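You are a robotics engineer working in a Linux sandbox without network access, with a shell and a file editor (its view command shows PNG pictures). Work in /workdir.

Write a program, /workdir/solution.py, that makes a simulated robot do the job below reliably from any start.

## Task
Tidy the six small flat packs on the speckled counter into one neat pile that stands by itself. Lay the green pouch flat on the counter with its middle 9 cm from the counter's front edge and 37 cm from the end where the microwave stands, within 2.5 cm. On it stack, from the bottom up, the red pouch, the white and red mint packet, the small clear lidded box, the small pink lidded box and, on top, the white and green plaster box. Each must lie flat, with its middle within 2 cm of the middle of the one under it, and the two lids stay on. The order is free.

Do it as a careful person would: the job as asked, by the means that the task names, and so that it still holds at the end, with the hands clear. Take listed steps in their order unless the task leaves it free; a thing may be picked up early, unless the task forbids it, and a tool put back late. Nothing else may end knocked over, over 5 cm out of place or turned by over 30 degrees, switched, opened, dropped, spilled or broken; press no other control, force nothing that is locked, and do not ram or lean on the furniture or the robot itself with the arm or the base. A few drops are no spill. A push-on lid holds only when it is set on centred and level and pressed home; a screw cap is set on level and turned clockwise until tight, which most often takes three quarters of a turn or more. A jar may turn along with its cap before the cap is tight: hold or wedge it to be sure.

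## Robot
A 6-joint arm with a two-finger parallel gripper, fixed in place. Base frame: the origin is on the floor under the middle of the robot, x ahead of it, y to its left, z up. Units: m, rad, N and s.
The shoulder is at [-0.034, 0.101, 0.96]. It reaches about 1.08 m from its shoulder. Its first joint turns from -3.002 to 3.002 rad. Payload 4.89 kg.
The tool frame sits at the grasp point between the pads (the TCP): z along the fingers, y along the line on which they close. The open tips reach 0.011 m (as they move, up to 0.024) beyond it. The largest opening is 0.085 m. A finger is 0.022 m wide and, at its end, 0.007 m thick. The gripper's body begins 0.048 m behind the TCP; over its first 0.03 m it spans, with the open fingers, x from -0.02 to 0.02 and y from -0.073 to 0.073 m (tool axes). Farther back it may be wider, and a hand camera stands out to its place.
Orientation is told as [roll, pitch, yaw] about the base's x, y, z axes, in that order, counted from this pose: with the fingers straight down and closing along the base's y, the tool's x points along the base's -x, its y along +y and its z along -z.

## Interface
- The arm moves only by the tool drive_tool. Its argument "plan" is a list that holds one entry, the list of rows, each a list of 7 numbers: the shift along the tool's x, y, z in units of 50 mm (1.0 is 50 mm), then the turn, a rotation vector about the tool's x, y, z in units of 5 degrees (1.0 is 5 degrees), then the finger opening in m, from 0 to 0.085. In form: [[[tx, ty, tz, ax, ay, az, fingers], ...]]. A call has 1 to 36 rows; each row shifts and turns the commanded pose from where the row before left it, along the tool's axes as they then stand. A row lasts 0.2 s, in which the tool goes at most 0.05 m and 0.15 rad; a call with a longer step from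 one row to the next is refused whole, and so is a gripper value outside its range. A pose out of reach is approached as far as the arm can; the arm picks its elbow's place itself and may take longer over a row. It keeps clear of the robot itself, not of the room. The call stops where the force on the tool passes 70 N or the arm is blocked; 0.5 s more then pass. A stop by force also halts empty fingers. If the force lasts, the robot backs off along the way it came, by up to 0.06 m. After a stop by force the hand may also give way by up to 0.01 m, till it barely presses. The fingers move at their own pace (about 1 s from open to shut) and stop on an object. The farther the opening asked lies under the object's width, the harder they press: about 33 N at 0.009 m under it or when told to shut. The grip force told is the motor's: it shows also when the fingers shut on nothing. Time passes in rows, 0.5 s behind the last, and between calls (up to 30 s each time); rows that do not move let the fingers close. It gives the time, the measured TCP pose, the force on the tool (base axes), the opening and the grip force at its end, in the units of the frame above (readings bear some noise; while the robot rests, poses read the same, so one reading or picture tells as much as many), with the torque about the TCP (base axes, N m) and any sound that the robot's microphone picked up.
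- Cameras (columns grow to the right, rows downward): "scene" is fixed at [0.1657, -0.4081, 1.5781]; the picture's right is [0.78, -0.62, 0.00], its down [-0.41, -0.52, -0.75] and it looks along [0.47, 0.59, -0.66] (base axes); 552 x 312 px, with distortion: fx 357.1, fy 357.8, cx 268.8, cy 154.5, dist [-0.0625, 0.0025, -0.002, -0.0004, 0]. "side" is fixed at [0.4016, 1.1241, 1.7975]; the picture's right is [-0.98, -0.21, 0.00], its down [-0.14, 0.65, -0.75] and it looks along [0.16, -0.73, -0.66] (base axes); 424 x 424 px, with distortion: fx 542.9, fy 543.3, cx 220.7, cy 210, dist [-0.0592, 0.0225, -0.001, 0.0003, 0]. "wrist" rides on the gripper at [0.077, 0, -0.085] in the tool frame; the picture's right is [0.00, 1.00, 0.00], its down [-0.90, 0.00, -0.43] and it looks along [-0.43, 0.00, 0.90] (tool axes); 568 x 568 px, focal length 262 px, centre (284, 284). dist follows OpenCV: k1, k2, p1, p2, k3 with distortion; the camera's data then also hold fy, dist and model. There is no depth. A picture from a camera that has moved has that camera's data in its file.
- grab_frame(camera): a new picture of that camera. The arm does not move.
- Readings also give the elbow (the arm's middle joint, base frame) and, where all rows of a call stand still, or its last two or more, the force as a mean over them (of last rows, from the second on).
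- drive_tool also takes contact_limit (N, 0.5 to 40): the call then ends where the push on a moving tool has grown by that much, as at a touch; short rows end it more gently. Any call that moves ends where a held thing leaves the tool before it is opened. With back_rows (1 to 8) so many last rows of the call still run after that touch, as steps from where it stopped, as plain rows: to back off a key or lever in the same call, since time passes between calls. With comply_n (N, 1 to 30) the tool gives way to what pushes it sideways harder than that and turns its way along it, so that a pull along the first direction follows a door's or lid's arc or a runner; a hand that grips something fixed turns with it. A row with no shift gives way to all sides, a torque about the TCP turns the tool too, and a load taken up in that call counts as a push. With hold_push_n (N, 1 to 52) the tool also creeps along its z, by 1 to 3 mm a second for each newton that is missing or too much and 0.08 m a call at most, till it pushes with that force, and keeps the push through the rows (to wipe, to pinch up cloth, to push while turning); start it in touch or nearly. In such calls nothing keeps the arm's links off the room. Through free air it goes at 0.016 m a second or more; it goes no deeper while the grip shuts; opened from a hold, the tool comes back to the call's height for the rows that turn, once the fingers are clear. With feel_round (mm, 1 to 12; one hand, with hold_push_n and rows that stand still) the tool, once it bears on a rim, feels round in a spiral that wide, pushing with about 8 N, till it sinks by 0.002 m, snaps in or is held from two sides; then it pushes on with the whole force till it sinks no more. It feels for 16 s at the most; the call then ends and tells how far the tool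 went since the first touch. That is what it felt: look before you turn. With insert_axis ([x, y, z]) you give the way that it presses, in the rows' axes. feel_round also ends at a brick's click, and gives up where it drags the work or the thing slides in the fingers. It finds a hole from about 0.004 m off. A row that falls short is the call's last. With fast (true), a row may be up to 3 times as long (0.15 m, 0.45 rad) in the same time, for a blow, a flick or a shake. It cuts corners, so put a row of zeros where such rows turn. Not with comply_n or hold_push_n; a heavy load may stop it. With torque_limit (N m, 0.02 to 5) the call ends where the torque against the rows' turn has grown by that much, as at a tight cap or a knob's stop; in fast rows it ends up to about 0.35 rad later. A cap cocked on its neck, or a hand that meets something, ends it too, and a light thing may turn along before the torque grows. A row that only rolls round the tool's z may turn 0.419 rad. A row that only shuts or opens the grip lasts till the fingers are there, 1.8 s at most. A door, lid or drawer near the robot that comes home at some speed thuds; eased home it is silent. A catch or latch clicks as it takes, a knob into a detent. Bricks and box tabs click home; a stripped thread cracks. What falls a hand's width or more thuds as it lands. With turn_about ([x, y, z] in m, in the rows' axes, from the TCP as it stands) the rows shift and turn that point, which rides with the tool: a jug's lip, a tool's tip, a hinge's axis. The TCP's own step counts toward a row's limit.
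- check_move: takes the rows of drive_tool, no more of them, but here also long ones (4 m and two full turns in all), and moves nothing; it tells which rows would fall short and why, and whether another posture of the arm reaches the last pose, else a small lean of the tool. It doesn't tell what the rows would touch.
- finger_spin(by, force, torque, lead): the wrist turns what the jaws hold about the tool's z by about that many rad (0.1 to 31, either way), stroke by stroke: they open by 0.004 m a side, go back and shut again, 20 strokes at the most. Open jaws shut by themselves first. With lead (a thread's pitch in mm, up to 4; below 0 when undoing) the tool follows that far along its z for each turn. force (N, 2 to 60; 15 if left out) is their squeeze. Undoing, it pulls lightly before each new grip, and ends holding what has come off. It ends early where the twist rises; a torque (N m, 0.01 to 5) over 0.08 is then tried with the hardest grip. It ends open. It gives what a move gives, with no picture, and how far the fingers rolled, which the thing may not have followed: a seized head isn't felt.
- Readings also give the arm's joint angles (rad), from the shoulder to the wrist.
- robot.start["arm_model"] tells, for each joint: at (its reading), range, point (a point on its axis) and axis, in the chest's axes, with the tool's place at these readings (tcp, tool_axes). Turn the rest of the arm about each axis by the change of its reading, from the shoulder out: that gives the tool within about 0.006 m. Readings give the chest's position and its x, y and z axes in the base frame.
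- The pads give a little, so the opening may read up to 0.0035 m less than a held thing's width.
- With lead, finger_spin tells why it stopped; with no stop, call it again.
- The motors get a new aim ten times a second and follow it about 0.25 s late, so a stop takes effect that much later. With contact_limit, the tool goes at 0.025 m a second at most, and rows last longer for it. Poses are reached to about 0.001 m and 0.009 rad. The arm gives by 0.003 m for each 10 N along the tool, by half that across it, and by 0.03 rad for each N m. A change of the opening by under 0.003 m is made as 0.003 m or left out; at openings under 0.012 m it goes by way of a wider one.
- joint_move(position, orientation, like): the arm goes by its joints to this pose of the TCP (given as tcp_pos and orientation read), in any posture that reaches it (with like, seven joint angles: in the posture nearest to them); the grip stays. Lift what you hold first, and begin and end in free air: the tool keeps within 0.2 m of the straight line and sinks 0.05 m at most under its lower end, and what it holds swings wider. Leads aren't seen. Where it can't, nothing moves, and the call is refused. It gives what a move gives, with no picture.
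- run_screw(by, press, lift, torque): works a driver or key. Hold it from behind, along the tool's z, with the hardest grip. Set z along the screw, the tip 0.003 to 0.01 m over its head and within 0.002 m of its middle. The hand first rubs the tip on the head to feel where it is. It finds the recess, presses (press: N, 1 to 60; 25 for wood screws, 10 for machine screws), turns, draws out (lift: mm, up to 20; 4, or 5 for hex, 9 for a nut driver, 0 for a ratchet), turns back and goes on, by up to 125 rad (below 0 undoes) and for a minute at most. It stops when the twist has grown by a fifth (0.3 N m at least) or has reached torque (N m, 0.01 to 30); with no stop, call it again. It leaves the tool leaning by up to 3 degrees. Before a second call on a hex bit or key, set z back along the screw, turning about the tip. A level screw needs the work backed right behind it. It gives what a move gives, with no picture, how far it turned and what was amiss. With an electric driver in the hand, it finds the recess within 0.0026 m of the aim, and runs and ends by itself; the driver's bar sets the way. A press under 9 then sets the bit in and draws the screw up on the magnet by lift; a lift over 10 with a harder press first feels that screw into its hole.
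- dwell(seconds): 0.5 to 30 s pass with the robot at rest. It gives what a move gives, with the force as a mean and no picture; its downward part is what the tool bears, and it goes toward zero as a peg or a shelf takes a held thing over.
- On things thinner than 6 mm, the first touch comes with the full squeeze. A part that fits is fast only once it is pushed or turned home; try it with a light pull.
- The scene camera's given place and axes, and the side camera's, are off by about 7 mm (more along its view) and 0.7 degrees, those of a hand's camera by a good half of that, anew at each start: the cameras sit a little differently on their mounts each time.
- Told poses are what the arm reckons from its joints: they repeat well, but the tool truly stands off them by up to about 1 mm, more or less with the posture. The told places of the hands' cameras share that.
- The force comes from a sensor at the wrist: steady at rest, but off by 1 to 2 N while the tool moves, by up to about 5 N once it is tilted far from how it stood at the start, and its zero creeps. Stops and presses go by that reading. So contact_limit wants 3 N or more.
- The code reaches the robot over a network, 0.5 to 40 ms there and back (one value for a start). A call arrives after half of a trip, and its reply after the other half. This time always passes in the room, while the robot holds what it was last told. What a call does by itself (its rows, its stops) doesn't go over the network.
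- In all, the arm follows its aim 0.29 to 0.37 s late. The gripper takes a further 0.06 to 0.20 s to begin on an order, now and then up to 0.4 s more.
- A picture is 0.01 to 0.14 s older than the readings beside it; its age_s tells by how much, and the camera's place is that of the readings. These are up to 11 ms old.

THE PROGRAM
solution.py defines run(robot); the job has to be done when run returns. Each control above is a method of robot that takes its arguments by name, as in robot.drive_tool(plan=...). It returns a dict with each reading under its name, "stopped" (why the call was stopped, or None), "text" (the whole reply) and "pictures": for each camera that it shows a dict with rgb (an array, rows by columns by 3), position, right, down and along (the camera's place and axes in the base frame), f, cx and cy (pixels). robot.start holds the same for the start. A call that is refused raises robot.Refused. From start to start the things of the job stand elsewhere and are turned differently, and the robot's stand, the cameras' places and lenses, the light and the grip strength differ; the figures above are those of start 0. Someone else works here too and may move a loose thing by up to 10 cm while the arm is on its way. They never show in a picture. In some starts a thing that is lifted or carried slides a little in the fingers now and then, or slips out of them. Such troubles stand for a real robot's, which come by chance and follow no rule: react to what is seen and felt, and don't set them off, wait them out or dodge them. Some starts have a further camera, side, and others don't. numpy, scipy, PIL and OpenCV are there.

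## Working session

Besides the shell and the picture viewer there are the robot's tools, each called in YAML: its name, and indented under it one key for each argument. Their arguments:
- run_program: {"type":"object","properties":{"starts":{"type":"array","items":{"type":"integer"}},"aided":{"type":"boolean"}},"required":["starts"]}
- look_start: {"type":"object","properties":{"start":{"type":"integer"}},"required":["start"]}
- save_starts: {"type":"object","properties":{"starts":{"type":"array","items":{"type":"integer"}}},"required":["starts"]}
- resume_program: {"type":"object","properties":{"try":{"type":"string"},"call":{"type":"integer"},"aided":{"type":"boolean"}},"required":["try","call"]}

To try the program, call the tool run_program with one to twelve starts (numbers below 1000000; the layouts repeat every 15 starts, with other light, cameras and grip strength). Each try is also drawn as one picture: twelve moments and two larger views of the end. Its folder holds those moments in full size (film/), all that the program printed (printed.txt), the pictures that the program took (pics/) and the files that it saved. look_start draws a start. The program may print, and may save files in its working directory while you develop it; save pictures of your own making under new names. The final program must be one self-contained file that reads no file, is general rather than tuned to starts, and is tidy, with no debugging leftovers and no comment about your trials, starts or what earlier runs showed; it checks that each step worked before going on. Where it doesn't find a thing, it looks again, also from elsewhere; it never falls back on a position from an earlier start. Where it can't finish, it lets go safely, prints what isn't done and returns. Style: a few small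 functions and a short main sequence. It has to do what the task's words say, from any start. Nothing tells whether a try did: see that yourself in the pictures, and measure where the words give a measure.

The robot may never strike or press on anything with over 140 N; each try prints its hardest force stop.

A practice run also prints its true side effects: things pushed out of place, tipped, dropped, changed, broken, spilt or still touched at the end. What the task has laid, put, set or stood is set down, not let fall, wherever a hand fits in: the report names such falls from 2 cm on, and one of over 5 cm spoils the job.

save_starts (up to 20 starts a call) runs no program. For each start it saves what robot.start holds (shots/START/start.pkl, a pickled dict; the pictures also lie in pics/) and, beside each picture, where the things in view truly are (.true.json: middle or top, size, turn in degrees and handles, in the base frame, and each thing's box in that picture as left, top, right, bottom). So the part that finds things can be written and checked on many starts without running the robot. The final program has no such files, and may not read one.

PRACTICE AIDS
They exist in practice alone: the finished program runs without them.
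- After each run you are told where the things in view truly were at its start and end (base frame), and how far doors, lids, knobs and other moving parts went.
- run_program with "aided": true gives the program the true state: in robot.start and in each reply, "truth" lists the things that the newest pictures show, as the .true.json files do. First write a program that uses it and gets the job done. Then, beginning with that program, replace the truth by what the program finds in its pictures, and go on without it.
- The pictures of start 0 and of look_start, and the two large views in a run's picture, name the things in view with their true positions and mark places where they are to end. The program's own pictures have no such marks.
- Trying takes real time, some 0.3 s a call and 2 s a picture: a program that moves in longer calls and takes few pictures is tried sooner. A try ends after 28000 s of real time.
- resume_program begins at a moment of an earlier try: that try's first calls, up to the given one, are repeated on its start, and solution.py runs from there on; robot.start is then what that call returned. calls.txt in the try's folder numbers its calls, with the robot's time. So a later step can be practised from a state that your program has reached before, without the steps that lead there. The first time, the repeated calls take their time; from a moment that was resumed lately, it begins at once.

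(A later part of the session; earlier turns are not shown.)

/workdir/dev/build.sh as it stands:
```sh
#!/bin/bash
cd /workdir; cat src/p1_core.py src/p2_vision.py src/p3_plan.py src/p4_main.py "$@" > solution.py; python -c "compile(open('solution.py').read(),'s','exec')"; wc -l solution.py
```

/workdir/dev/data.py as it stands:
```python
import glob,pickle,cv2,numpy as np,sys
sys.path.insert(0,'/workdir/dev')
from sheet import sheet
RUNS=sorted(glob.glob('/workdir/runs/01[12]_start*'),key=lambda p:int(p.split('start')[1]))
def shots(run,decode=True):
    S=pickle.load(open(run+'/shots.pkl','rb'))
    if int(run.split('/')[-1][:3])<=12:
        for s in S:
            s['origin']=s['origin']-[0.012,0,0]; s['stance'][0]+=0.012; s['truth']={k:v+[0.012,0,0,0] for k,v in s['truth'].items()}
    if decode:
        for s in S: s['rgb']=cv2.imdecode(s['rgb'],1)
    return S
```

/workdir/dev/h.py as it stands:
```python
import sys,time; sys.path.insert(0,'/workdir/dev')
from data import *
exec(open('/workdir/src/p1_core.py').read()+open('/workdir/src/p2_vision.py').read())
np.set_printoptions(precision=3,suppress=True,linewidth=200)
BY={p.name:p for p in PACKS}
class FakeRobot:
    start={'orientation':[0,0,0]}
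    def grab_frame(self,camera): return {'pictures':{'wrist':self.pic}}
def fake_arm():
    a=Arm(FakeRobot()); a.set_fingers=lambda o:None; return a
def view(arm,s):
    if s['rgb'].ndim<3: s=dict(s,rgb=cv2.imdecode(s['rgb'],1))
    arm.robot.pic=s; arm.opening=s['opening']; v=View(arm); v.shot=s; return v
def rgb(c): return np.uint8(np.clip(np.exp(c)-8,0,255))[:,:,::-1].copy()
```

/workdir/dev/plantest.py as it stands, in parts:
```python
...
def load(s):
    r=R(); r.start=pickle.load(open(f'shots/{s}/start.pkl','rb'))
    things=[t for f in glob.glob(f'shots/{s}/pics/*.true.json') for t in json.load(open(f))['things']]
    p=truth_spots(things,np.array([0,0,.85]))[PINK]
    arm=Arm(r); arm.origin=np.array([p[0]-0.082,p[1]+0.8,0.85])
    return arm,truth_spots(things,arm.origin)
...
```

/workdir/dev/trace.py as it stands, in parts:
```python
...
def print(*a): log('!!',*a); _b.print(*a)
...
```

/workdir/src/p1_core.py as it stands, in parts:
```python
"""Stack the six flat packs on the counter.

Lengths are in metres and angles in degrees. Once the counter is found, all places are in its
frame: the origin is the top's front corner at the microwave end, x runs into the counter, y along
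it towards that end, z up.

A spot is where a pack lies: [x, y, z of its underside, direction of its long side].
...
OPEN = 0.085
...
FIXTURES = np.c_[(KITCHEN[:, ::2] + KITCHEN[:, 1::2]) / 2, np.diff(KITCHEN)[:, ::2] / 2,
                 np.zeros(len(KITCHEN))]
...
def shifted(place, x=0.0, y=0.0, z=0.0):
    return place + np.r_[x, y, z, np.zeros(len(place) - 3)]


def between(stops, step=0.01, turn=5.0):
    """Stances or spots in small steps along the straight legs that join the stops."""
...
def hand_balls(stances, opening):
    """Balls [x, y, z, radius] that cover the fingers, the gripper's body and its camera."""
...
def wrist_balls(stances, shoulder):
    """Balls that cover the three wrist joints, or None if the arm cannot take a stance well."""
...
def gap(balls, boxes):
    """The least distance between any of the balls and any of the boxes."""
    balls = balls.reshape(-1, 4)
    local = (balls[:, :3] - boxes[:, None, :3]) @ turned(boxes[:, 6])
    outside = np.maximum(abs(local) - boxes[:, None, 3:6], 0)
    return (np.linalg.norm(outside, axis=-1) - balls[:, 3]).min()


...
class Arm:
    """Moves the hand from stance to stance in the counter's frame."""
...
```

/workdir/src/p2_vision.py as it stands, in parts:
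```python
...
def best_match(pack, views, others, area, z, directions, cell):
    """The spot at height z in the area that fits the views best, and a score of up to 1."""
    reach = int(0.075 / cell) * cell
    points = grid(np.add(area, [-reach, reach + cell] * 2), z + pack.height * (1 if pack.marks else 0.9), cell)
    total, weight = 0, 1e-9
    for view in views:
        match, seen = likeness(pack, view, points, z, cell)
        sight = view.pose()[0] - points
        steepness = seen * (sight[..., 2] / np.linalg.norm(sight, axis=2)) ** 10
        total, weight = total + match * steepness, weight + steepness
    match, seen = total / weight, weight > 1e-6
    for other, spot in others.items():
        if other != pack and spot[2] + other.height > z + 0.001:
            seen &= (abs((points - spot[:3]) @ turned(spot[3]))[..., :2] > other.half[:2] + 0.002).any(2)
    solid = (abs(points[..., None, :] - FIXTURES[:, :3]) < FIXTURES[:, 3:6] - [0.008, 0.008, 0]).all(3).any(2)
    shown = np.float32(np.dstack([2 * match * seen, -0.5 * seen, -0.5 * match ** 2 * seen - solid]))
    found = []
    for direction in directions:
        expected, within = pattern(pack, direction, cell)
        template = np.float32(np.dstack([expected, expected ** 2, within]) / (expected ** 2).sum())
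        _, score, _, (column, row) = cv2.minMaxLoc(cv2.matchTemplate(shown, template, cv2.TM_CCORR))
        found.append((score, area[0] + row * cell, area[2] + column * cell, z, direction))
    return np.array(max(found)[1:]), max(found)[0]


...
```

```bash
cd /workdir/dev; cat > t33.py <<'E'
from h import *
import glob,json
corner={}
for f in glob.glob('/workdir/shots/*/pics/*.true.json'):
    st=int(f.split('/')[-3]); J=json.load(open(f)); T=J['things'] if isinstance(J,dict) else J
    for t in T:
        if t['name']=='food box lid' and t['size'][0]<0.088: corner[st%15]=np.r_[np.array(t.get('centre') or t['middle'])[:2]-[0.082,-0.8],0.85]
R=[]
for f in glob.glob('/workdir/shots/*/start.pkl'):
    st=int(f.split('/')[-2]); S=pickle.load(open(f,'rb'))
    class Rb: start=S
    a=Arm(Rb); a.origin=corner[st%15]; s0=a.stance; s1=np.r_[shifted(s0,z=0.03)[:3],0,20]; s2=shifted(s1,y=-np.copysign(0.05,S['tcp_pos'][1]))
    s3=np.array([0.08,s2[1],0.24,0,0]); sts=between([s0,s1,s2,s3]); 
    g=gap(hand_balls(sts,OPEN),FIXTURES); w=wrist_balls(sts,a.shoulder); gw=gap(w,FIXTURES) if w is not None else -1
    R.append([st,*s0,g,gw,gap(hand_balls(s0[None],OPEN),FIXTURES)])
R=np.array(R); print(len(R)); print('min',R.min(0)); print('max',R.max(0)); print(R[np.argsort(R[:,6])[:5]]); print(R[np.argsort(R[:,7])[:3]])
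E
python t33.py
```

```text
95
min [ 0.    -0.27  -0.951  0.212 -0.115 -0.115  0.006  0.037  0.006]
max [279.      0.219  -0.12    0.321   0.229   0.229   0.145   0.167   0.391]
[[235.      0.219  -0.75    0.239  -0.115  -0.115   0.006   0.037   0.006]
 [204.     -0.135  -0.92    0.229  -0.     -0.      0.039   0.167   0.166]
 [214.     -0.151  -0.951   0.249  -0.     -0.      0.039   0.167   0.187]
 [260.     -0.224  -0.927   0.321  -0.115  -0.      0.039   0.167   0.283]
 [239.     -0.152  -0.903   0.28   -0.      0.115   0.039   0.167   0.201]]
[[235.      0.219  -0.75    0.239  -0.115  -0.115   0.006   0.037   0.006]
 [220.      0.171  -0.844   0.293  -0.     -0.      0.07    0.071   0.076]
 [ 10.      0.109  -0.459   0.273  -0.     -0.      0.046   0.133   0.046]]
```

```bash
cd /workdir; python - <<'E'
def sub(p,*pairs):
    s=open(p).read()
    for a,b in pairs:
        assert s.count(a)==1,a
        s=s.replace(a,b)
    open(p,'w').write(s)
sub('src/p2_vision.py',('''    """The spot at height z in the area that fits the views best, and a score of up to 1."""
''','''    """The spot at height z in the area that fits the views best, and a score of up to 1.

    Views from straight above count most, and no pack can lie inside a fixture.
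    """
'''))
sub('src/p1_core.py',('''"""Stack the six flat packs on the counter.

''','''"""Stack the six flat packs on the counter.

The wrist camera finds the counter's corner and then the packs. Each pack is slid free if need be,
pinched by its sides and set down on the pile, and a new look after every step decides the next one.

'''))
E
dev/build.sh; cp solution.py dev/good2.py; grep -n "TEST\|truth\|pickle\|open(" solution.py; awk 'length>112' solution.py; tail -32 solution.py
```

```text
920 solution.py
        travel(arm, plan.hover, plan.opening, spots)
    if isinstance(plan, Shove):
        shove(arm, plan)
    elif isinstance(plan, Carry):
        spots[pack] = goal
        carry(arm, pack, plan)


def stack(arm):
    """Stack the packs, with a look at the counter after every step; tells which ones are left."""
    spots, left, setbacks = {}, PACKS, 0
    for _ in range(30):
        try:
            spots = survey(arm, spots, rounds=1 + setbacks // 2 % len(LOOKOUTS))
            left = still_to_stack(spots)
            if not left:
                break
            move_pack(arm, *next_move(arm, left, spots), spots)
            setbacks = 0
        except Setback as setback:
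            print(f"Looking again: {setback}")
            setbacks += 1
    return left


def run(robot):
    arm = Arm(robot)
    left = stack(arm) if find_counter(arm) else PACKS
    if left:
        print("Not done. Still to be stacked:", ", ".join(pack.name for pack in left))
    else:
        print("The pile is complete.")
```

run_program:
  starts: [235,214,260,300,301,302,303,306,307,308]
  aided: false

```text
start 235: the program ran to its end; ended at 2226 s after 1020 calls; force stops 0; side effects: pressed on microwave door with the arm or base; picture: runs/026_start235/film.png
truly, at the start (base frame, m): kelp pouch middle [0.48, 0.72, 0.853], turned -180.0 degrees; chilli pouch middle [0.515, 0.59, 0.853], turned -180.0 degrees; mint packet middle [0.498, 0.253, 0.854], turned 90.0 degrees; food box middle [0.47, 0.13, 0.864], turned -180.0 degrees; food box middle [0.47, 0.0, 0.861], turned -180.0 degrees; food box lid middle [0.47, 0.13, 0.882], turned -180.0 degrees; plaster box middle [0.65, 0.237, 0.859], turned -28.0 degrees; food box lid middle [0.47, 0.0, 0.876], turned -180.0 degrees; air fryer timer dial middle [0.666, 0.015, 1.08], turned to 0.0 degrees (shut 0.0, open 270.0); air fryer temperature dial middle [0.666, 0.105, 1.08], turned to 0.0 degrees (shut 0.0, open 270.0); air fryer basket middle [0.735, 0.06, 0.938], slid to 0.0 (shut 0.0, open 0.195); toaster lever middle [0.559, -0.185, 0.976], slid to -0.0 (shut 0.0, open 0.076); toaster middle [0.59, -0.185, 0.945], turned -90.0 degrees; microwave time dial middle [0.571, 0.342, 1.007], turned to -0.0 degrees (shut 0.0, open 330.0); microwave start button middle [0.58, 0.32, 0.899], slid to -0.0 (shut 0.0, open 0.002); counter third drawer middle [0.595, 0.05, 0.724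], slid to 0.0 (shut 0.0, open 0.37)
truly, at the end (base frame, m): kelp pouch middle [0.482, 0.431, 0.853], turned 90.0 degrees; kitchen counter top [0.488, -0.4, 0.85], turned -90.0 degrees; chilli pouch middle [0.482, 0.581, 0.853], turned 178.0 degrees; mint packet middle [0.498, 0.253, 0.854], turned 90.0 degrees; food box middle [0.47, 0.13, 0.864], turned -180.0 degrees; food box middle [0.47, 0.0, 0.861], turned -180.0 degrees; food box lid middle [0.47, 0.13, 0.882], turned -180.0 degrees; plaster box middle [0.65, 0.237, 0.859], turned -28.0 degrees; food box lid middle [0.47, 0.0, 0.876], turned -180.0 degrees; microwave door middle [0.596, 0.586, 1.001], turned to -0.0 degrees (shut 0.0, open 100.0); microwave stop button middle [0.58, 0.364, 0.899], slid to -0.0 (shut 0.0, open 0.002); microwave time dial middle [0.571, 0.342, 1.007], turned to -0.0 degrees (shut 0.0, open 330.0); counter first drawer middle [0.595, 0.65, 0.724], slid to 0.0 (shut 0.0, open 0.37); microwave turntable middle [0.776, 0.578, 0.898], turned to 0.0 degrees (shut 0.0, open 90.0); counter second drawer middle [0.595, 0.35, 0.724], slid to 0.0 (shut 0.0, open 0.37)
truly, parts that move: air fryer timer dial turns from 0 (shut) to 270 (open) degrees: 0 at the start, 0 to 0 on the way, 0 at the end; air fryer temperature dial turns from 0 (shut) to 270 (open) degrees: 0 at the start, 0 to 0 on the way, 0 at the end; air fryer basket slides from 0 (shut) to 195 (open) mm: 0 at the start, 0 to 0 on the way, 0 at the end; toaster lever slides from 0 (shut) to 76 (open) mm: -0 at the start, -0 to -0 on the way, -0 at the end; microwave time dial turns from 0 (shut) to 330 (open) degrees: -0 at the start, -0 to -0 on the way, -0 at the end; microwave start button slides from 0 (shut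) to 2 (open) mm: -0 at the start, -0 to -0 on the way, -0 at the end; counter third drawer slides from 0 (shut) to 370 (open) mm: 0 at the start, 0 to 0 on the way, 0 at the end; microwave stop button slides from 0 (shut) to 2 (open) mm: -0 at the start, -0 to -0 on the way, -0 at the end
se is now the measured one)
Looking again: a move ended early (stopped in row 6: the arm was blocked (forearm on something outside); the commanded pose is now the measured one)
Looking again: a move ended early (stopped in row 6: the arm was blocked (forearm on something outside); the commanded pose is now the measured one)
Looking again: a move ended early (stopped in row 6: the arm was blocked (forearm on something outside); the commanded pose is now the measured one)
Looking again: a move ended early (stopped in row 6: the arm was blocked (forearm on something outside); the commanded pose is now the measured one)
Looking again: a move ended early (stopped in row 4: the arm was blocked (forearm on something outside); the commanded pose is now the measured one)
Looking again: a move ended early (stopped in row 4: the arm was blocked (forearm on something outside); the commanded pose is now the measured one)
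Looking again: a move ended early (stopped in row 6: the arm was blocked (forearm on something outside); the commanded pose is now the measured one)
Looking again: a move ended early (stopped in row 5: the arm was blocked (forearm on something outside); the commanded pose is now the measured one)
Looking again: a move ended early (stopped in row 6: the arm was blocked (forearm on something outside); the commanded pose is now the measured one)
Looking again: a move ended early (stopped in row 6: the arm was blocked (forearm on something outside); the commanded pose is now the measured one)
Looking again: a move ended early (stopped in row 5: the arm was blocked (forearm on something outside); the commanded pose is now the measured one)
Looking again: a move ended early (stopped in row 5: the arm was blocked (forearm on something outside); the commanded pose is now the measured one)
Looking again: a move ended early (stopped in row 6: the arm was blocked (forearm on something outside); the commanded pose is now the measured one)
Looking again: a move ended early (stopped in row 5: the arm was blocked (forearm on something outside); the commanded pose is now the measured one)
Looking again: a move ended early (stopped in row 4: the arm was blocked (forearm on something outside); the commanded pose is now the measured one)
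Looking again: a move ended early (stopped in row 3: the arm was blocked (forearm on something outside); the commanded pose is now the measured one)
Not done. Still to be stacked: red pouch, mint packet, clear box, pink box, plaster box

start 214: the program ran to its end; ended at 534 s after 344 calls; force stops 0; side effects: none; picture: runs/026_start214/film.png
truly, at the start (base frame, m): kelp pouch middle [0.705, 0.549, 0.853], turned -180.0 degrees; kitchen counter top [0.738, -0.6, 0.85], turned -90.0 degrees; chilli pouch middle [0.718, 0.402, 0.853], turned -180.0 degrees; mint packet middle [0.684, 0.11, 0.854], turned 90.0 degrees; food box middle [0.72, -0.07, 0.864], turned -180.0 degrees; food box middle [0.72, -0.2, 0.861], turned -180.0 degrees; food box lid middle [0.72, -0.07, 0.882], turned -180.0 degrees; plaster box middle [0.851, -0.012, 0.859], turned -107.0 degrees; food box lid middle [0.72, -0.2, 0.876], turned -180.0 degrees; toaster cancel button middle [0.703, -0.355, 0.888], slid to -0.0 (shut 0.0, open 0.002); toaster browning dial middle [0.7, -0.415, 0.888], turned to 100.0 degrees (shut 0.0, open 250.0); toaster lever middle [0.809, -0.385, 0.976], slid to -0.0 (shut 0.0, open 0.076); toaster middle [0.84, -0.385, 0.945], turned -90.0 degrees; plate middle [0.748, -0.56, 0.861], turned 90.0 degrees
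truly, at the end (base frame, m): kelp pouch middle [0.729, 0.229, 0.853], turned 90.0 degrees; kitchen counter top [0.738, -0.6, 0.85], turned -90.0 degrees; chilli pouch middle [0.728, 0.231, 0.86], turned -90.0 degrees; mint packet middle [0.728, 0.232, 0.868], turned 89.0 degrees; food box middle [0.728, 0.229, 0.886], turned 180.0 degrees; food box middle [0.73, 0.228, 0.919], turned 180.0 degrees; food box lid middle [0.728, 0.229, 0.904], turned 180.0 degrees; plaster box middle [0.728, 0.229, 0.947], turned -90.0 degrees; food box lid middle [0.73, 0.228, 0.934], turned 180.0 degrees; microwave time dial middle [0.821, 0.142, 1.007], turned to -0.0 degrees (shut 0.0, open 330.0); microwave stop button middle [0.83, 0.164, 0.899], slid to -0.0 (shut 0.0, open 0.002); microwave door middle [0.846, 0.386, 1.001], turned to 0.0 degrees (shut 0.0, open 100.0); microwave start button middle [0.83, 0.12, 0.899], slid to -0.0 (shut 0.0, open 0.002); counter second drawer middle [0.845, 0.15, 0.724], slid to 0.0 (shut 0.0, open 0.37); microwave turntable middle [1.026, 0.378, 0.898], turned to 0.0 degrees (shut 0.0, open 90.0); air fryer temperature dial middle [0.916, -0.095, 1.08], turned to 0.0 degrees (shut 0.0, open 270.0)
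truly, parts that move: toaster cancel button slides from 0 (shut) to 2 (open) mm: -0 at the start, -0 to -0 on the way, -0 at the end; toaster browning dial turns from 0 (shut) to 250 (open) degrees: 100 at the start, 100 to 100 on the way, 100 at the end; toaster lever slides from 0 (shut) to 76 (open) mm: -0 at the start, -0 to -0 on the way, -0 at the end; air fryer timer dial turns from 0 (shut) to 270 (open) degrees: 0 at the start, 0 to 0 on the way, 0 at the end; air fryer temperature dial turns from 0 (shut) to 270 (open) degrees: 0 at the start, 0 to 0 on the way, 0 at the end; microwave time dial turns from 0 (shut) to 330 (open) degrees: -0 at the start, -0 to -0 on the way, -0 at the end; air fryer basket slides from 0 (shut) to 195 (open) mm: 0 at the start, 0 to 0 on the way, 0 at the end; microwave start button slides from 0 (shut) to 2 (open) mm: -0 at the start, -0 to -0 on the way, -0 at the end
Looking again: the green pouch slipped out of the fingers
The pile is complete.

start 260: the program ran to its end; ended at 413 s after 284 calls; force stops 0; side effects: none; picture: runs/026_start260/film.png
truly, at the start (base frame, m): kelp pouch middle [0.72, 0.495, 0.853], turned -180.0 degrees; kitchen counter top [0.738, -0.65, 0.85], turned -90.0 degrees; chilli pouch middle [0.747, 0.356, 0.853], turned -180.0 degrees; mint packet middle [0.826, -0.163, 0.854], turned 90.0 degrees; food box middle [0.72, -0.12, 0.864], turned -180.0 degrees; food box middle [0.72, -0.25, 0.861], turned -180.0 degrees; food box lid middle [0.72, -0.12, 0.882], turned -180.0 degrees; plaster box middle [0.877, -0.053, 0.859], turned -27.0 degrees; food box lid middle [0.72, -0.25, 0.876], turned -180.0 degrees; toaster cancel button middle [0.703, -0.405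, 0.888], slid to -0.0 (shut 0.0, open 0.002); toaster browning dial middle [0.7, -0.465, 0.888], turned to 100.0 degrees (shut 0.0, open 250.0); toaster lever middle [0.809, -0.435, 0.976], slid to -0.0 (shut 0.0, open 0.076)
truly, at the end (base frame, m): kelp pouch middle [0.728, 0.181, 0.853], turned -90.0 degrees; kitchen counter top [0.738, -0.65, 0.85], turned -90.0 degrees; chilli pouch middle [0.729, 0.18, 0.86], turned -90.0 degrees; mint packet middle [0.728, 0.178, 0.868], turned 91.0 degrees; food box middle [0.728, 0.179, 0.886], turned -180.0 degrees; food box middle [0.73, 0.18, 0.919], turned -180.0 degrees; food box lid middle [0.728, 0.179, 0.904], turned -180.0 degrees; plaster box middle [0.731, 0.18, 0.947], turned 0.0 degrees; food box lid middle [0.73, 0.18, 0.934], turned -180.0 degrees; microwave time dial middle [0.821, 0.092, 1.007], turned to -0.0 degrees (shut 0.0, open 330.0); microwave stop button middle [0.83, 0.114, 0.899], slid to -0.0 (shut 0.0, open 0.002); microwave door middle [0.846, 0.336, 1.001], turned to 0.0 degrees (shut 0.0, open 100.0); microwave start button middle [0.83, 0.07, 0.899], slid to -0.0 (shut 0.0, open 0.002); counter second drawer middle [0.845, 0.1, 0.724], slid to 0.0 (shut 0.0, open 0.37); microwave turntable middle [1.026, 0.328, 0.898], turned to 0.0 degrees (shut 0.0, open 90.0); air fryer temperature dial middle [0.916, -0.145, 1.08], turned to 0.0 degrees (shut 0.0, open 270.0)
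truly, parts that move: toaster cancel button slides from 0 (shut) to 2 (open) mm: -0 at the start, -0 to -0 on the way, -0 at the end; toaster browning dial turns from 0 (shut) to 250 (open) degrees: 100 at the start, 100 to 100 on the way, 100 at the end; toaster lever slides from 0 (shut) to 76 (open) mm: -0 at the start, -0 to -0 on the way, -0 at the end; air fryer timer dial turns from 0 (shut) to 270 (open) degrees: 0 at the start, 0 to 0 on the way, 0 at the end; air fryer temperature dial turns from 0 (shut) to 270 (open) degrees: 0 at the start, 0 to 0 on the way, 0 at the end; air fryer basket slides from 0 (shut) to 195 (open) mm: 0 at the start, 0 to 0 on the way, 0 at the end; microwave time dial turns from 0 (shut) to 330 (open) degrees: -0 at the start, -0 to -0 on the way, -0 at the end; microwave start button slides from 0 (shut) to 2 (open) mm: -0 at the start, -0 to -0 on the way, -0 at the end
The pile is complete.

start 300: the program ran to its end; ended at 473 s after 311 calls; force stops 0; side effects: none; picture: runs/026_start300/film.png
truly, at the start (base frame, m): kelp pouch middle [0.661, 0.512, 0.853], turned -180.0 degrees; kitchen counter top [0.638, -0.6, 0.85], turned -90.0 degrees; chilli pouch middle [0.653, 0.357, 0.853], turned -180.0 degrees; mint packet middle [0.596, 0.11, 0.854], turned 90.0 degrees; food box middle [0.62, -0.07, 0.864], turned -180.0 degrees; food box middle [0.62, -0.2, 0.861], turned -180.0 degrees; food box lid middle [0.62, -0.07, 0.882], turned -180.0 degrees; plaster box middle [0.741, 0.013, 0.859], turned 45.0 degrees; food box lid middle [0.62, -0.2, 0.876], turned -180.0 degrees; air fryer temperature dial middle [0.816, -0.095, 1.08], turned to 0.0 degrees (shut 0.0, open 270.0);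 air fryer timer dial middle [0.816, -0.185, 1.08], turned to 0.0 degrees (shut 0.0, open 270.0); toaster lever middle [0.709, -0.385, 0.976], slid to -0.0 (shut 0.0, open 0.076); toaster cancel button middle [0.603, -0.355, 0.888], slid to -0.0 (shut 0.0, open 0.002); microwave time dial middle [0.721, 0.142, 1.007], turned to -0.0 degrees (shut 0.0, open 330.0); toaster middle [0.74, -0.385, 0.945], turned -90.0 degrees; toaster browning dial middle [0.6, -0.415, 0.888], turned to 100.0 degrees (shut 0.0, open 250.0)
truly, at the end (base frame, m): kelp pouch middle [0.63, 0.23, 0.853], turned -90.0 degrees; kitchen counter top [0.638, -0.6, 0.85], turned -90.0 degrees; chilli pouch middle [0.631, 0.229, 0.86], turned -90.0 degrees; mint packet middle [0.629, 0.23, 0.868], turned 89.0 degrees; food box middle [0.629, 0.231, 0.886], turned -179.0 degrees; food box middle [0.629, 0.23, 0.919], turned 180.0 degrees; food box lid middle [0.629, 0.231, 0.904], turned -179.0 degrees; plaster box middle [0.629, 0.231, 0.947], turned 0.0 degrees; food box lid middle [0.629, 0.23, 0.934], turned 180.0 degrees; microwave time dial middle [0.721, 0.142, 1.007], turned to -0.0 degrees (shut 0.0, open 330.0); microwave stop button middle [0.73, 0.164, 0.899], slid to -0.0 (shut 0.0, open 0.002); microwave door middle [0.746, 0.386, 1.001], turned to 0.0 degrees (shut 0.0, open 100.0); microwave start button middle [0.73, 0.12, 0.899], slid to -0.0 (shut 0.0, open 0.002); counter second drawer middle [0.745, 0.15, 0.724], slid to 0.0 (shut 0.0, open 0.37); microwave turntable middle [0.926, 0.378, 0.898], turned to 0.0 degrees (shut 0.0, open 90.0); air fryer temperature dial middle [0.816, -0.095, 1.08], turned to 0.0 degrees (shut 0.0, open 270.0)
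truly, parts that move: air fryer temperature dial turns from 0 (shut) to 270 (open) degrees: 0 at the start, 0 to 0 on the way, 0 at the end; air fryer timer dial turns from 0 (shut) to 270 (open) degrees: 0 at the start, 0 to 0 on the way, 0 at the end; toaster lever slides from 0 (shut) to 76 (open) mm: -0 at the start, -0 to -0 on the way, -0 at the end; toaster cancel button slides from 0 (shut) to 2 (open) mm: -0 at the start, -0 to -0 on the way, -0 at the end; microwave time dial turns from 0 (shut) to 330 (open) degrees: -0 at the start, -0 to -0 on the way, -0 at the end; toaster browning dial turns from 0 (shut) to 250 (open) degrees: 100 at the start, 100 to 100 on the way, 100 at the end; microwave start button slides from 0 (shut) to 2 (open) mm: -0 at the start, -0 to -0 on the way, -0 at the end; microwave stop button slides from 0 (shut) to 2 (open) mm: -0 at the start, -0 to -0 on the way, -0 at the end
Looking again: there is no pack under the fingers
The pile is complete.

start 301: the program ran to its end; ended at 527 s after 359 calls; force stops 0; side effects: none; picture: runs/026_start301/film.png
truly, at the start (base frame, m): kelp pouch middle [0.697, 0.507, 0.853], turned 180.0 degrees; chilli pouch middle [0.708, 0.352, 0.853], turned 180.0 degrees; mint packet middle [0.741, 0.114, 0.854], turned 90.0 degrees; food box middle [0.67, -0.07, 0.864], turned 180.0 degrees; food box middle [0.67, -0.2, 0.861], turned 180.0 degrees; food box lid middle [0.67, -0.07, 0.882], turned 180.0 degrees; plaster box middle [0.831, -0.121, 0.859], turned -115.0 degrees; food box lid middle [0.67, -0.2, 0.876], turned 180.0 degrees; microwave door middle [0.796, 0.386, 1.001], turned to 0.0 degrees (shut 0.0, open 100.0); microwave time dial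 middle [0.771, 0.141, 1.007], turned to -0.0 degrees (shut 0.0, open 330.0); microwave stop button middle [0.78, 0.163, 0.899], slid to -0.0 (shut 0.0, open 0.002)
truly, at the end (base frame, m): kelp pouch middle [0.68, 0.23, 0.853], turned -90.0 degrees; chilli pouch middle [0.679, 0.23, 0.86], turned -90.0 degrees; mint packet middle [0.677, 0.23, 0.868], turned 89.0 degrees; food box middle [0.678, 0.23, 0.886], turned 179.0 degrees; food box middle [0.679, 0.231, 0.919], turned -180.0 degrees; food box lid middle [0.678, 0.23, 0.904], turned 179.0 degrees; plaster box middle [0.678, 0.23, 0.947], turned -90.0 degrees; food box lid middle [0.679, 0.231, 0.934], turned -180.0 degrees; microwave time dial middle [0.771, 0.141, 1.007], turned to -0.0 degrees (shut 0.0, open 330.0); microwave stop button middle [0.78, 0.163, 0.899], slid to -0.0 (shut 0.0, open 0.002); microwave door middle [0.796, 0.386, 1.001], turned to 0.0 degrees (shut 0.0, open 100.0); microwave start button middle [0.78, 0.119, 0.899], slid to -0.0 (shut 0.0, open 0.002); counter second drawer middle [0.795, 0.15, 0.724], slid to 0.0 (shut 0.0, open 0.37); microwave turntable middle [0.977, 0.377, 0.898], turned to 0.0 degrees (shut 0.0, open 90.0); air fryer temperature dial middle [0.866, -0.095, 1.08], turned to 0.0 degrees (shut 0.0, open 270.0); counter first drawer middle [0.795, 0.45, 0.724], slid to 0.0 (shut 0.0, open 0.37)
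truly, parts that move: microwave door turns from 0 (shut) to 100 (open) degrees: 0 at the start, 0 to 0 on the way, 0 at the end; microwave time dial turns from 0 (shut) to 330 (open) degrees: -0 at the start, -0 to -0 on the way, -0 at the end; microwave stop button slides from 0 (shut) to 2 (open) mm: -0 at the start, -0 to -0 on the way, -0 at the end; microwave turntable turns from 0 (shut) to 90 (open) degrees: 0 at the start, 0 to 0 on the way, 0 at the end; counter first drawer slides from 0 (shut) to 370 (open) mm: 0 at the start, 0 to 0 on the way, 0 at the end; microwave start button slides from 0 (shut) to 2 (open) mm: -0 at the start, -0 to -0 on the way, -0 at the end; kimchi fridge dial turns from 0 (shut) to 90 (open) degrees: 0 at the start, 0 to 0 on the way, 0 at the end; counter second drawer slides from 0 (shut) to 370 (open) mm: 0 at the start, 0 to 0 on the way, 0 at the end
The pile is complete.

start 302: the program ran to its end; ended at 497 s after 342 calls; force stops 0; side effects: none; picture: runs/026_start302/film.png
truly, at the start (base frame, m): kelp pouch middle [0.596, 0.494, 0.853], turned -180.0 degrees; kitchen counter top [0.638, -0.6, 0.85], turned -90.0 degrees; chilli pouch middle [0.602, 0.359, 0.853], turned -180.0 degrees; mint packet middle [0.642, 0.014, 0.854], turned 90.0 degrees; food box middle [0.62, -0.07, 0.864], turned -180.0 degrees; food box middle [0.62, -0.2, 0.861], turned -180.0 degrees; food box lid middle [0.62, -0.07, 0.882], turned -180.0 degrees; plaster box middle [0.671, 0.131, 0.859], turned 93.0 degrees; food box lid middle [0.62, -0.2, 0.876], turned -180.0 degrees; air fryer timer dial middle [0.816, -0.185, 1.08], turned to 0.0 degrees (shut 0.0, open 270.0); air fryer temperature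 dial middle [0.816, -0.095, 1.08], turned to 0.0 degrees (shut 0.0, open 270.0); toaster lever middle [0.709, -0.385, 0.976], slid to -0.0 (shut 0.0, open 0.076); toaster cancel button middle [0.603, -0.355, 0.888], slid to -0.0 (shut 0.0, open 0.002); toaster browning dial middle [0.6, -0.415, 0.888], turned to 100.0 degrees (shut 0.0, open 250.0); toaster middle [0.74, -0.385, 0.945], turned -90.0 degrees; microwave time dial middle [0.721, 0.142, 1.007], turned to -0.0 degrees (shut 0.0, open 330.0)
truly, at the end (base frame, m): kelp pouch middle [0.63, 0.233, 0.853], turned -90.0 degrees; chilli pouch middle [0.63, 0.233, 0.86], turned -90.0 degrees; mint packet middle [0.63, 0.232, 0.868], turned 91.0 degrees; food box middle [0.629, 0.233, 0.886], turned 179.0 degrees; food box middle [0.629, 0.232, 0.919], turned 180.0 degrees; food box lid middle [0.629, 0.233, 0.904], turned 179.0 degrees; plaster box middle [0.628, 0.233, 0.947], turned 90.0 degrees; food box lid middle [0.629, 0.232, 0.934], turned 180.0 degrees; microwave time dial middle [0.721, 0.142, 1.007], turned to -0.0 degrees (shut 0.0, open 330.0); microwave stop button middle [0.73, 0.164, 0.899], slid to -0.0 (shut 0.0, open 0.002); microwave door middle [0.746, 0.386, 1.001], turned to 0.0 degrees (shut 0.0, open 100.0); microwave start button middle [0.73, 0.12, 0.899], slid to -0.0 (shut 0.0, open 0.002); counter second drawer middle [0.745, 0.15, 0.724], slid to 0.0 (shut 0.0, open 0.37); microwave turntable middle [0.926, 0.378, 0.898], turned to 0.0 degrees (shut 0.0, open 90.0); air fryer temperature dial middle [0.816, -0.095, 1.08], turned to 0.0 degrees (shut 0.0, open 270.0); counter first drawer middle [0.745, 0.45, 0.724], slid to 0.0 (shut 0.0, open 0.37)
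truly, parts that move: air fryer timer dial turns from 0 (shut) to 270 (open) degrees: 0 at the start, 0 to 0 on the way, 0 at the end; air fryer temperature dial turns from 0 (shut) to 270 (open) degrees: 0 at the start, 0 to 0 on the way, 0 at the end; toaster lever slides from 0 (shut) to 76 (open) mm: -0 at the start, -0 to -0 on the way, -0 at the end; toaster cancel button slides from 0 (shut) to 2 (open) mm: -0 at the start, -0 to -0 on the way, -0 at the end; toaster browning dial turns from 0 (shut) to 250 (open) degrees: 100 at the start, 100 to 100 on the way, 100 at the end; microwave time dial turns from 0 (shut) to 330 (open) degrees: -0 at the start, -0 to -0 on the way, -0 at the end; microwave start button slides from 0 (shut) to 2 (open) mm: -0 at the start, -0 to -0 on the way, -0 at the end; air fryer basket slides from 0 (shut) to 195 (open) mm: 0 at the start, 0 to 0 on the way, 0 at the end
The pile is complete.

start 303: the program ran to its end; ended at 519 s after 345 calls; force stops 0; side effects: none; picture: runs/026_start303/film.png
truly, at the start (base frame, m): kelp pouch middle [0.659, 0.459, 0.853], turned -180.0 degrees; kitchen counter top [0.638, -0.65, 0.85], turned -90.0 degrees; chilli pouch middle [0.636, 0.323, 0.853], turned -180.0 degrees; mint packet middle [0.597, -0.025, 0.854], turned 90.0 degrees; food box middle [0.62, -0.12, 0.864], turned -180.0 degrees; food box middle [0.62, -0.25, 0.861], turned -180.0 degrees; food box lid middle [0.62, -0.12, 0.882], turned -180.0 degrees; plaster box middle [0.742, -0.1, 0.859], turned 35.0 degrees; food box lid middle [0.62, -0.25, 0.876], turned -180.0 degrees; toaster lever middle [0.709, -0.435, 0.976], slid to -0.0 (shut 0.0, open 0.076); toaster cancel button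 middle [0.603, -0.405, 0.888], slid to -0.0 (shut 0.0, open 0.002); air fryer timer dial middle [0.816, -0.235, 1.08], turned to 0.0 degrees (shut 0.0, open 270.0); toaster browning dial middle [0.6, -0.465, 0.888], turned to 100.0 degrees (shut 0.0, open 250.0); toaster middle [0.74, -0.435, 0.945], turned -90.0 degrees; air fryer temperature dial middle [0.816, -0.145, 1.08], turned to 0.0 degrees (shut 0.0, open 270.0); air fryer basket middle [0.886, -0.19, 0.938], slid to 0.0 (shut 0.0, open 0.195)
truly, at the end (base frame, m): kelp pouch middle [0.629, 0.182, 0.853], turned -90.0 degrees; kitchen counter top [0.638, -0.65, 0.85], turned -90.0 degrees; chilli pouch middle [0.63, 0.181, 0.86], turned -90.0 degrees; mint packet middle [0.629, 0.181, 0.868], turned 89.0 degrees; food box middle [0.629, 0.181, 0.886], turned -179.0 degrees; food box middle [0.628, 0.181, 0.919], turned 180.0 degrees; food box lid middle [0.629, 0.181, 0.904], turned -179.0 degrees; plaster box middle [0.629, 0.181, 0.947], turned 90.0 degrees; food box lid middle [0.628, 0.181, 0.934], turned 180.0 degrees; microwave time dial middle [0.721, 0.092, 1.007], turned to -0.0 degrees (shut 0.0, open 330.0); microwave stop button middle [0.73, 0.114, 0.899], slid to -0.0 (shut 0.0, open 0.002); microwave door middle [0.746, 0.336, 1.001], turned to 0.0 degrees (shut 0.0, open 100.0); microwave start button middle [0.73, 0.07, 0.899], slid to -0.0 (shut 0.0, open 0.002); counter second drawer middle [0.745, 0.1, 0.724], slid to 0.0 (shut 0.0, open 0.37); microwave turntable middle [0.926, 0.328, 0.898], turned to 0.0 degrees (shut 0.0, open 90.0); air fryer temperature dial middle [0.816, -0.145, 1.08], turned to 0.0 degrees (shut 0.0, open 270.0)
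truly, parts that move: toaster lever slides from 0 (shut) to 76 (open) mm: -0 at the start, -0 to -0 on the way, -0 at the end; toaster cancel button slides from 0 (shut) to 2 (open) mm: -0 at the start, -0 to -0 on the way, -0 at the end; air fryer timer dial turns from 0 (shut) to 270 (open) degrees: 0 at the start, 0 to 0 on the way, 0 at the end; toaster browning dial turns from 0 (shut) to 250 (open) degrees: 100 at the start, 100 to 100 on the way, 100 at the end; air fryer temperature dial turns from 0 (shut) to 270 (open) degrees: 0 at the start, 0 to 0 on the way, 0 at the end; air fryer basket slides from 0 (shut) to 195 (open) mm: 0 at the start, 0 to 0 on the way, 0 at the end; microwave time dial turns from 0 (shut) to 330 (open) degrees: -0 at the start, -0 to -0 on the way, -0 at the end; microwave start button slides from 0 (shut) to 2 (open) mm: -0 at the start, -0 to -0 on the way, -0 at the end
The pile is complete.

start 306: the program ran to its end; ended at 436 s after 300 calls; force stops 0; side effects: none; picture: runs/026_start306/film.png
truly, at the start (base frame, m): kelp pouch middle [0.634, 0.545, 0.853], turned 180.0 degrees; chilli pouch middle [0.647, 0.361, 0.853], turned 180.0 degrees; mint packet middle [0.622, 0.122, 0.854], turned 90.0 degrees; food box middle [0.62, -0.07, 0.864], turned 180.0 degrees; food box middle [0.62, -0.2, 0.861], turned 180.0 degrees; food box lid middle [0.62, -0.07, 0.882], turned 180.0 degrees; plaster box middle [0.779, -0.116, 0.859], turned 62.0 degrees; food box lid middle [0.62, -0.2, 0.876], turned 180.0 degrees; microwave door middle [0.746, 0.386, 1.001], turned to 0.0 degrees (shut 0.0, open 100.0); microwave time dial middle [0.721, 0.141, 1.007], turned to -0.0 degrees (shut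 0.0, open 330.0); microwave stop button middle [0.73, 0.163, 0.899], slid to -0.0 (shut 0.0, open 0.002); microwave start button middle [0.73, 0.119, 0.899], slid to -0.0 (shut 0.0, open 0.002)
truly, at the end (base frame, m): kelp pouch middle [0.629, 0.229, 0.853], turned -90.0 degrees; chilli pouch middle [0.631, 0.231, 0.86], turned -90.0 degrees; mint packet middle [0.629, 0.23, 0.868], turned 89.0 degrees; food box middle [0.627, 0.231, 0.886], turned -179.0 degrees; food box middle [0.629, 0.231, 0.919], turned 180.0 degrees; food box lid middle [0.627, 0.231, 0.904], turned -179.0 degrees; plaster box middle [0.628, 0.231, 0.947], turned 89.0 degrees; food box lid middle [0.629, 0.231, 0.934], turned 180.0 degrees; microwave time dial middle [0.721, 0.141, 1.007], turned to -0.0 degrees (shut 0.0, open 330.0); microwave stop button middle [0.73, 0.163, 0.899], slid to -0.0 (shut 0.0, open 0.002); microwave door middle [0.746, 0.386, 1.001], turned to 0.0 degrees (shut 0.0, open 100.0); microwave start button middle [0.73, 0.119, 0.899], slid to -0.0 (shut 0.0, open 0.002); counter second drawer middle [0.745, 0.15, 0.724], slid to 0.0 (shut 0.0, open 0.37); microwave turntable middle [0.927, 0.377, 0.898], turned to 0.0 degrees (shut 0.0, open 90.0); air fryer temperature dial middle [0.816, -0.095, 1.08], turned to 0.0 degrees (shut 0.0, open 270.0); counter first drawer middle [0.745, 0.45, 0.724], slid to 0.0 (shut 0.0, open 0.37)
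truly, parts that move: microwave door turns from 0 (shut) to 100 (open) degrees: 0 at the start, 0 to 0 on the way, 0 at the end; microwave time dial turns from 0 (shut) to 330 (open) degrees: -0 at the start, -0 to -0 on the way, -0 at the end; microwave stop button slides from 0 (shut) to 2 (open) mm: -0 at the start, -0 to -0 on the way, -0 at the end; microwave start button slides from 0 (shut) to 2 (open) mm: -0 at the start, -0 to -0 on the way, -0 at the end; microwave turntable turns from 0 (shut) to 90 (open) degrees: 0 at the start, 0 to 0 on the way, 0 at the end; counter first drawer slides from 0 (shut) to 370 (open) mm: 0 at the start, 0 to 0 on the way, 0 at the end; kimchi fridge dial turns from 0 (shut) to 90 (open) degrees: 0 at the start, 0 to 0 on the way, 0 at the end; counter second drawer slides from 0 (shut) to 370 (open) mm: 0 at the start, 0 to 0 on the way, 0 at the end
The pile is complete.

start 307: the program ran to its end; ended at 542 s after 359 calls; force stops 0; side effects: none; picture: runs/026_start307/film.png
truly, at the start (base frame, m): kelp pouch middle [0.727, 0.545, 0.853], turned -180.0 degrees; kitchen counter top [0.688, -0.6, 0.85], turned -90.0 degrees; chilli pouch middle [0.714, 0.351, 0.853], turned -180.0 degrees; mint packet middle [0.625, 0.069, 0.854], turned 90.0 degrees; food box middle [0.67, -0.07, 0.864], turned -180.0 degrees; food box middle [0.67, -0.2, 0.861], turned -180.0 degrees; food box lid middle [0.67, -0.07, 0.882], turned -180.0 degrees; plaster box middle [0.808, -0.122, 0.859], turned -107.0 degrees; food box lid middle [0.67, -0.2, 0.876], turned -180.0 degrees; microwave time dial middle [0.771, 0.142, 1.007], turned to -0.0 degrees (shut 0.0, open 330.0); air fryer temperature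 dial middle [0.866, -0.095, 1.08], turned to 0.0 degrees (shut 0.0, open 270.0); microwave start button middle [0.78, 0.12, 0.899], slid to -0.0 (shut 0.0, open 0.002); microwave stop button middle [0.78, 0.164, 0.899], slid to -0.0 (shut 0.0, open 0.002); air fryer timer dial middle [0.866, -0.185, 1.08], turned to 0.0 degrees (shut 0.0, open 270.0)
truly, at the end (base frame, m): kelp pouch middle [0.678, 0.23, 0.853], turned -90.0 degrees; chilli pouch middle [0.68, 0.231, 0.86], turned -90.0 degrees; mint packet middle [0.678, 0.238, 0.868], turned 90.0 degrees; food box middle [0.676, 0.232, 0.886], turned -179.0 degrees; food box middle [0.677, 0.231, 0.919], turned 180.0 degrees; food box lid middle [0.676, 0.232, 0.904], turned -179.0 degrees; plaster box middle [0.677, 0.232, 0.947], turned -91.0 degrees; food box lid middle [0.677, 0.231, 0.934], turned 180.0 degrees; microwave time dial middle [0.771, 0.142, 1.007], turned to -0.0 degrees (shut 0.0, open 330.0); microwave stop button middle [0.78, 0.164, 0.899], slid to -0.0 (shut 0.0, open 0.002); microwave door middle [0.796, 0.386, 1.001], turned to 0.0 degrees (shut 0.0, open 100.0); microwave start button middle [0.78, 0.12, 0.899], slid to -0.0 (shut 0.0, open 0.002); counter second drawer middle [0.795, 0.15, 0.724], slid to 0.0 (shut 0.0, open 0.37); microwave turntable middle [0.976, 0.378, 0.898], turned to 0.0 degrees (shut 0.0, open 90.0); air fryer temperature dial middle [0.866, -0.095, 1.08], turned to 0.0 degrees (shut 0.0, open 270.0); counter first drawer middle [0.795, 0.45, 0.724], slid to 0.0 (shut 0.0, open 0.37)
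truly, parts that move: microwave time dial turns from 0 (shut) to 330 (open) degrees: -0 at the start, -0 to -0 on the way, -0 at the end; air fryer temperature dial turns from 0 (shut) to 270 (open) degrees: 0 at the start, 0 to 0 on the way, 0 at the end; microwave start button slides from 0 (shut) to 2 (open) mm: -0 at the start, -0 to -0 on the way, -0 at the end; microwave stop button slides from 0 (shut) to 2 (open) mm: -0 at the start, -0 to -0 on the way, -0 at the end; air fryer timer dial turns from 0 (shut) to 270 (open) degrees: 0 at the start, 0 to 0 on the way, 0 at the end; air fryer basket slides from 0 (shut) to 195 (open) mm: 0 at the start, 0 to 0 on the way, 0 at the end; toaster cancel button slides from 0 (shut) to 2 (open) mm: -0 at the start, -0 to -0 on the way, -0 at the end; toaster lever slides from 0 (shut) to 76 (open) mm: -0 at the start, -0 to -0 on the way, -0 at the end
The pile is complete.

start 308: the program ran to its end; ended at 487 s after 332 calls; force stops 0; side effects: none; picture: runs/026_start308/film.png
truly, at the start (base frame, m): kelp pouch middle [0.707, 0.547, 0.853], turned 180.0 degrees; kitchen counter top [0.688, -0.6, 0.85], turned -90.0 degrees; chilli pouch middle [0.675, 0.395, 0.853], turned 180.0 degrees; mint packet middle [0.649, 0.061, 0.854], turned 90.0 degrees; food box middle [0.67, -0.07, 0.864], turned 180.0 degrees; food box middle [0.67, -0.2, 0.861], turned 180.0 degrees; food box lid middle [0.67, -0.07, 0.882], turned 180.0 degrees; plaster box middle [0.828, -0.009, 0.859], turned 79.0 degrees; food box lid middle [0.67, -0.2, 0.876], turned 180.0 degrees; microwave time dial middle [0.771, 0.141, 1.007], turned to -0.0 degrees (shut 0.0, open 330.0)
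truly, at the end (base frame, m): kelp pouch middle [0.677, 0.231, 0.853], turned -90.0 degrees; kitchen counter top [0.688, -0.6, 0.85], turned -90.0 degrees; chilli pouch middle [0.679, 0.23, 0.86], turned -90.0 degrees; mint packet middle [0.677, 0.231, 0.868], turned 89.0 degrees; food box middle [0.677, 0.231, 0.886], turned 180.0 degrees; food box middle [0.678, 0.231, 0.919], turned 180.0 degrees; food box lid middle [0.677, 0.231, 0.904], turned 180.0 degrees; plaster box middle [0.679, 0.231, 0.947], turned 90.0 degrees; food box lid middle [0.678, 0.231, 0.934], turned 180.0 degrees; microwave time dial middle [0.771, 0.141, 1.007], turned to -0.0 degrees (shut 0.0, open 330.0); microwave stop button middle [0.78, 0.163, 0.899], slid to -0.0 (shut 0.0, open 0.002); microwave door middle [0.796, 0.386, 1.001], turned to 0.0 degrees (shut 0.0, open 100.0); microwave start button middle [0.78, 0.119, 0.899], slid to -0.0 (shut 0.0, open 0.002); counter second drawer middle [0.795, 0.15, 0.724], slid to 0.0 (shut 0.0, open 0.37); microwave turntable middle [0.977, 0.377, 0.898], turned to 0.0 degrees (shut 0.0, open 90.0); air fryer temperature dial middle [0.866, -0.095, 1.08], turned to 0.0 degrees (shut 0.0, open 270.0)
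truly, parts that move: microwave time dial turns from 0 (shut) to 330 (open) degrees: -0 at the start, -0 to -0 on the way, -0 at the end; microwave door turns from 0 (shut) to 100 (open) degrees: 0 at the start, 0 to 0 on the way, 0 at the end; microwave stop button slides from 0 (shut) to 2 (open) mm: -0 at the start, -0 to -0 on the way, -0 at the end; microwave turntable turns from 0 (shut) to 90 (open) degrees: 0 at the start, 0 to 0 on the way, 0 at the end; counter first drawer slides from 0 (shut) to 370 (open) mm: 0 at the start, 0 to 0 on the way, 0 at the end; microwave start button slides from 0 (shut) to 2 (open) mm: -0 at the start, -0 to -0 on the way, -0 at the end; kimchi fridge dial turns from 0 (shut) to 90 (open) degrees: 0 at the start, 0 to 0 on the way, 0 at the end; counter second drawer slides from 0 (shut) to 370 (open) mm: 0 at the start, 0 to 0 on the way, 0 at the end
The pile is complete.
```

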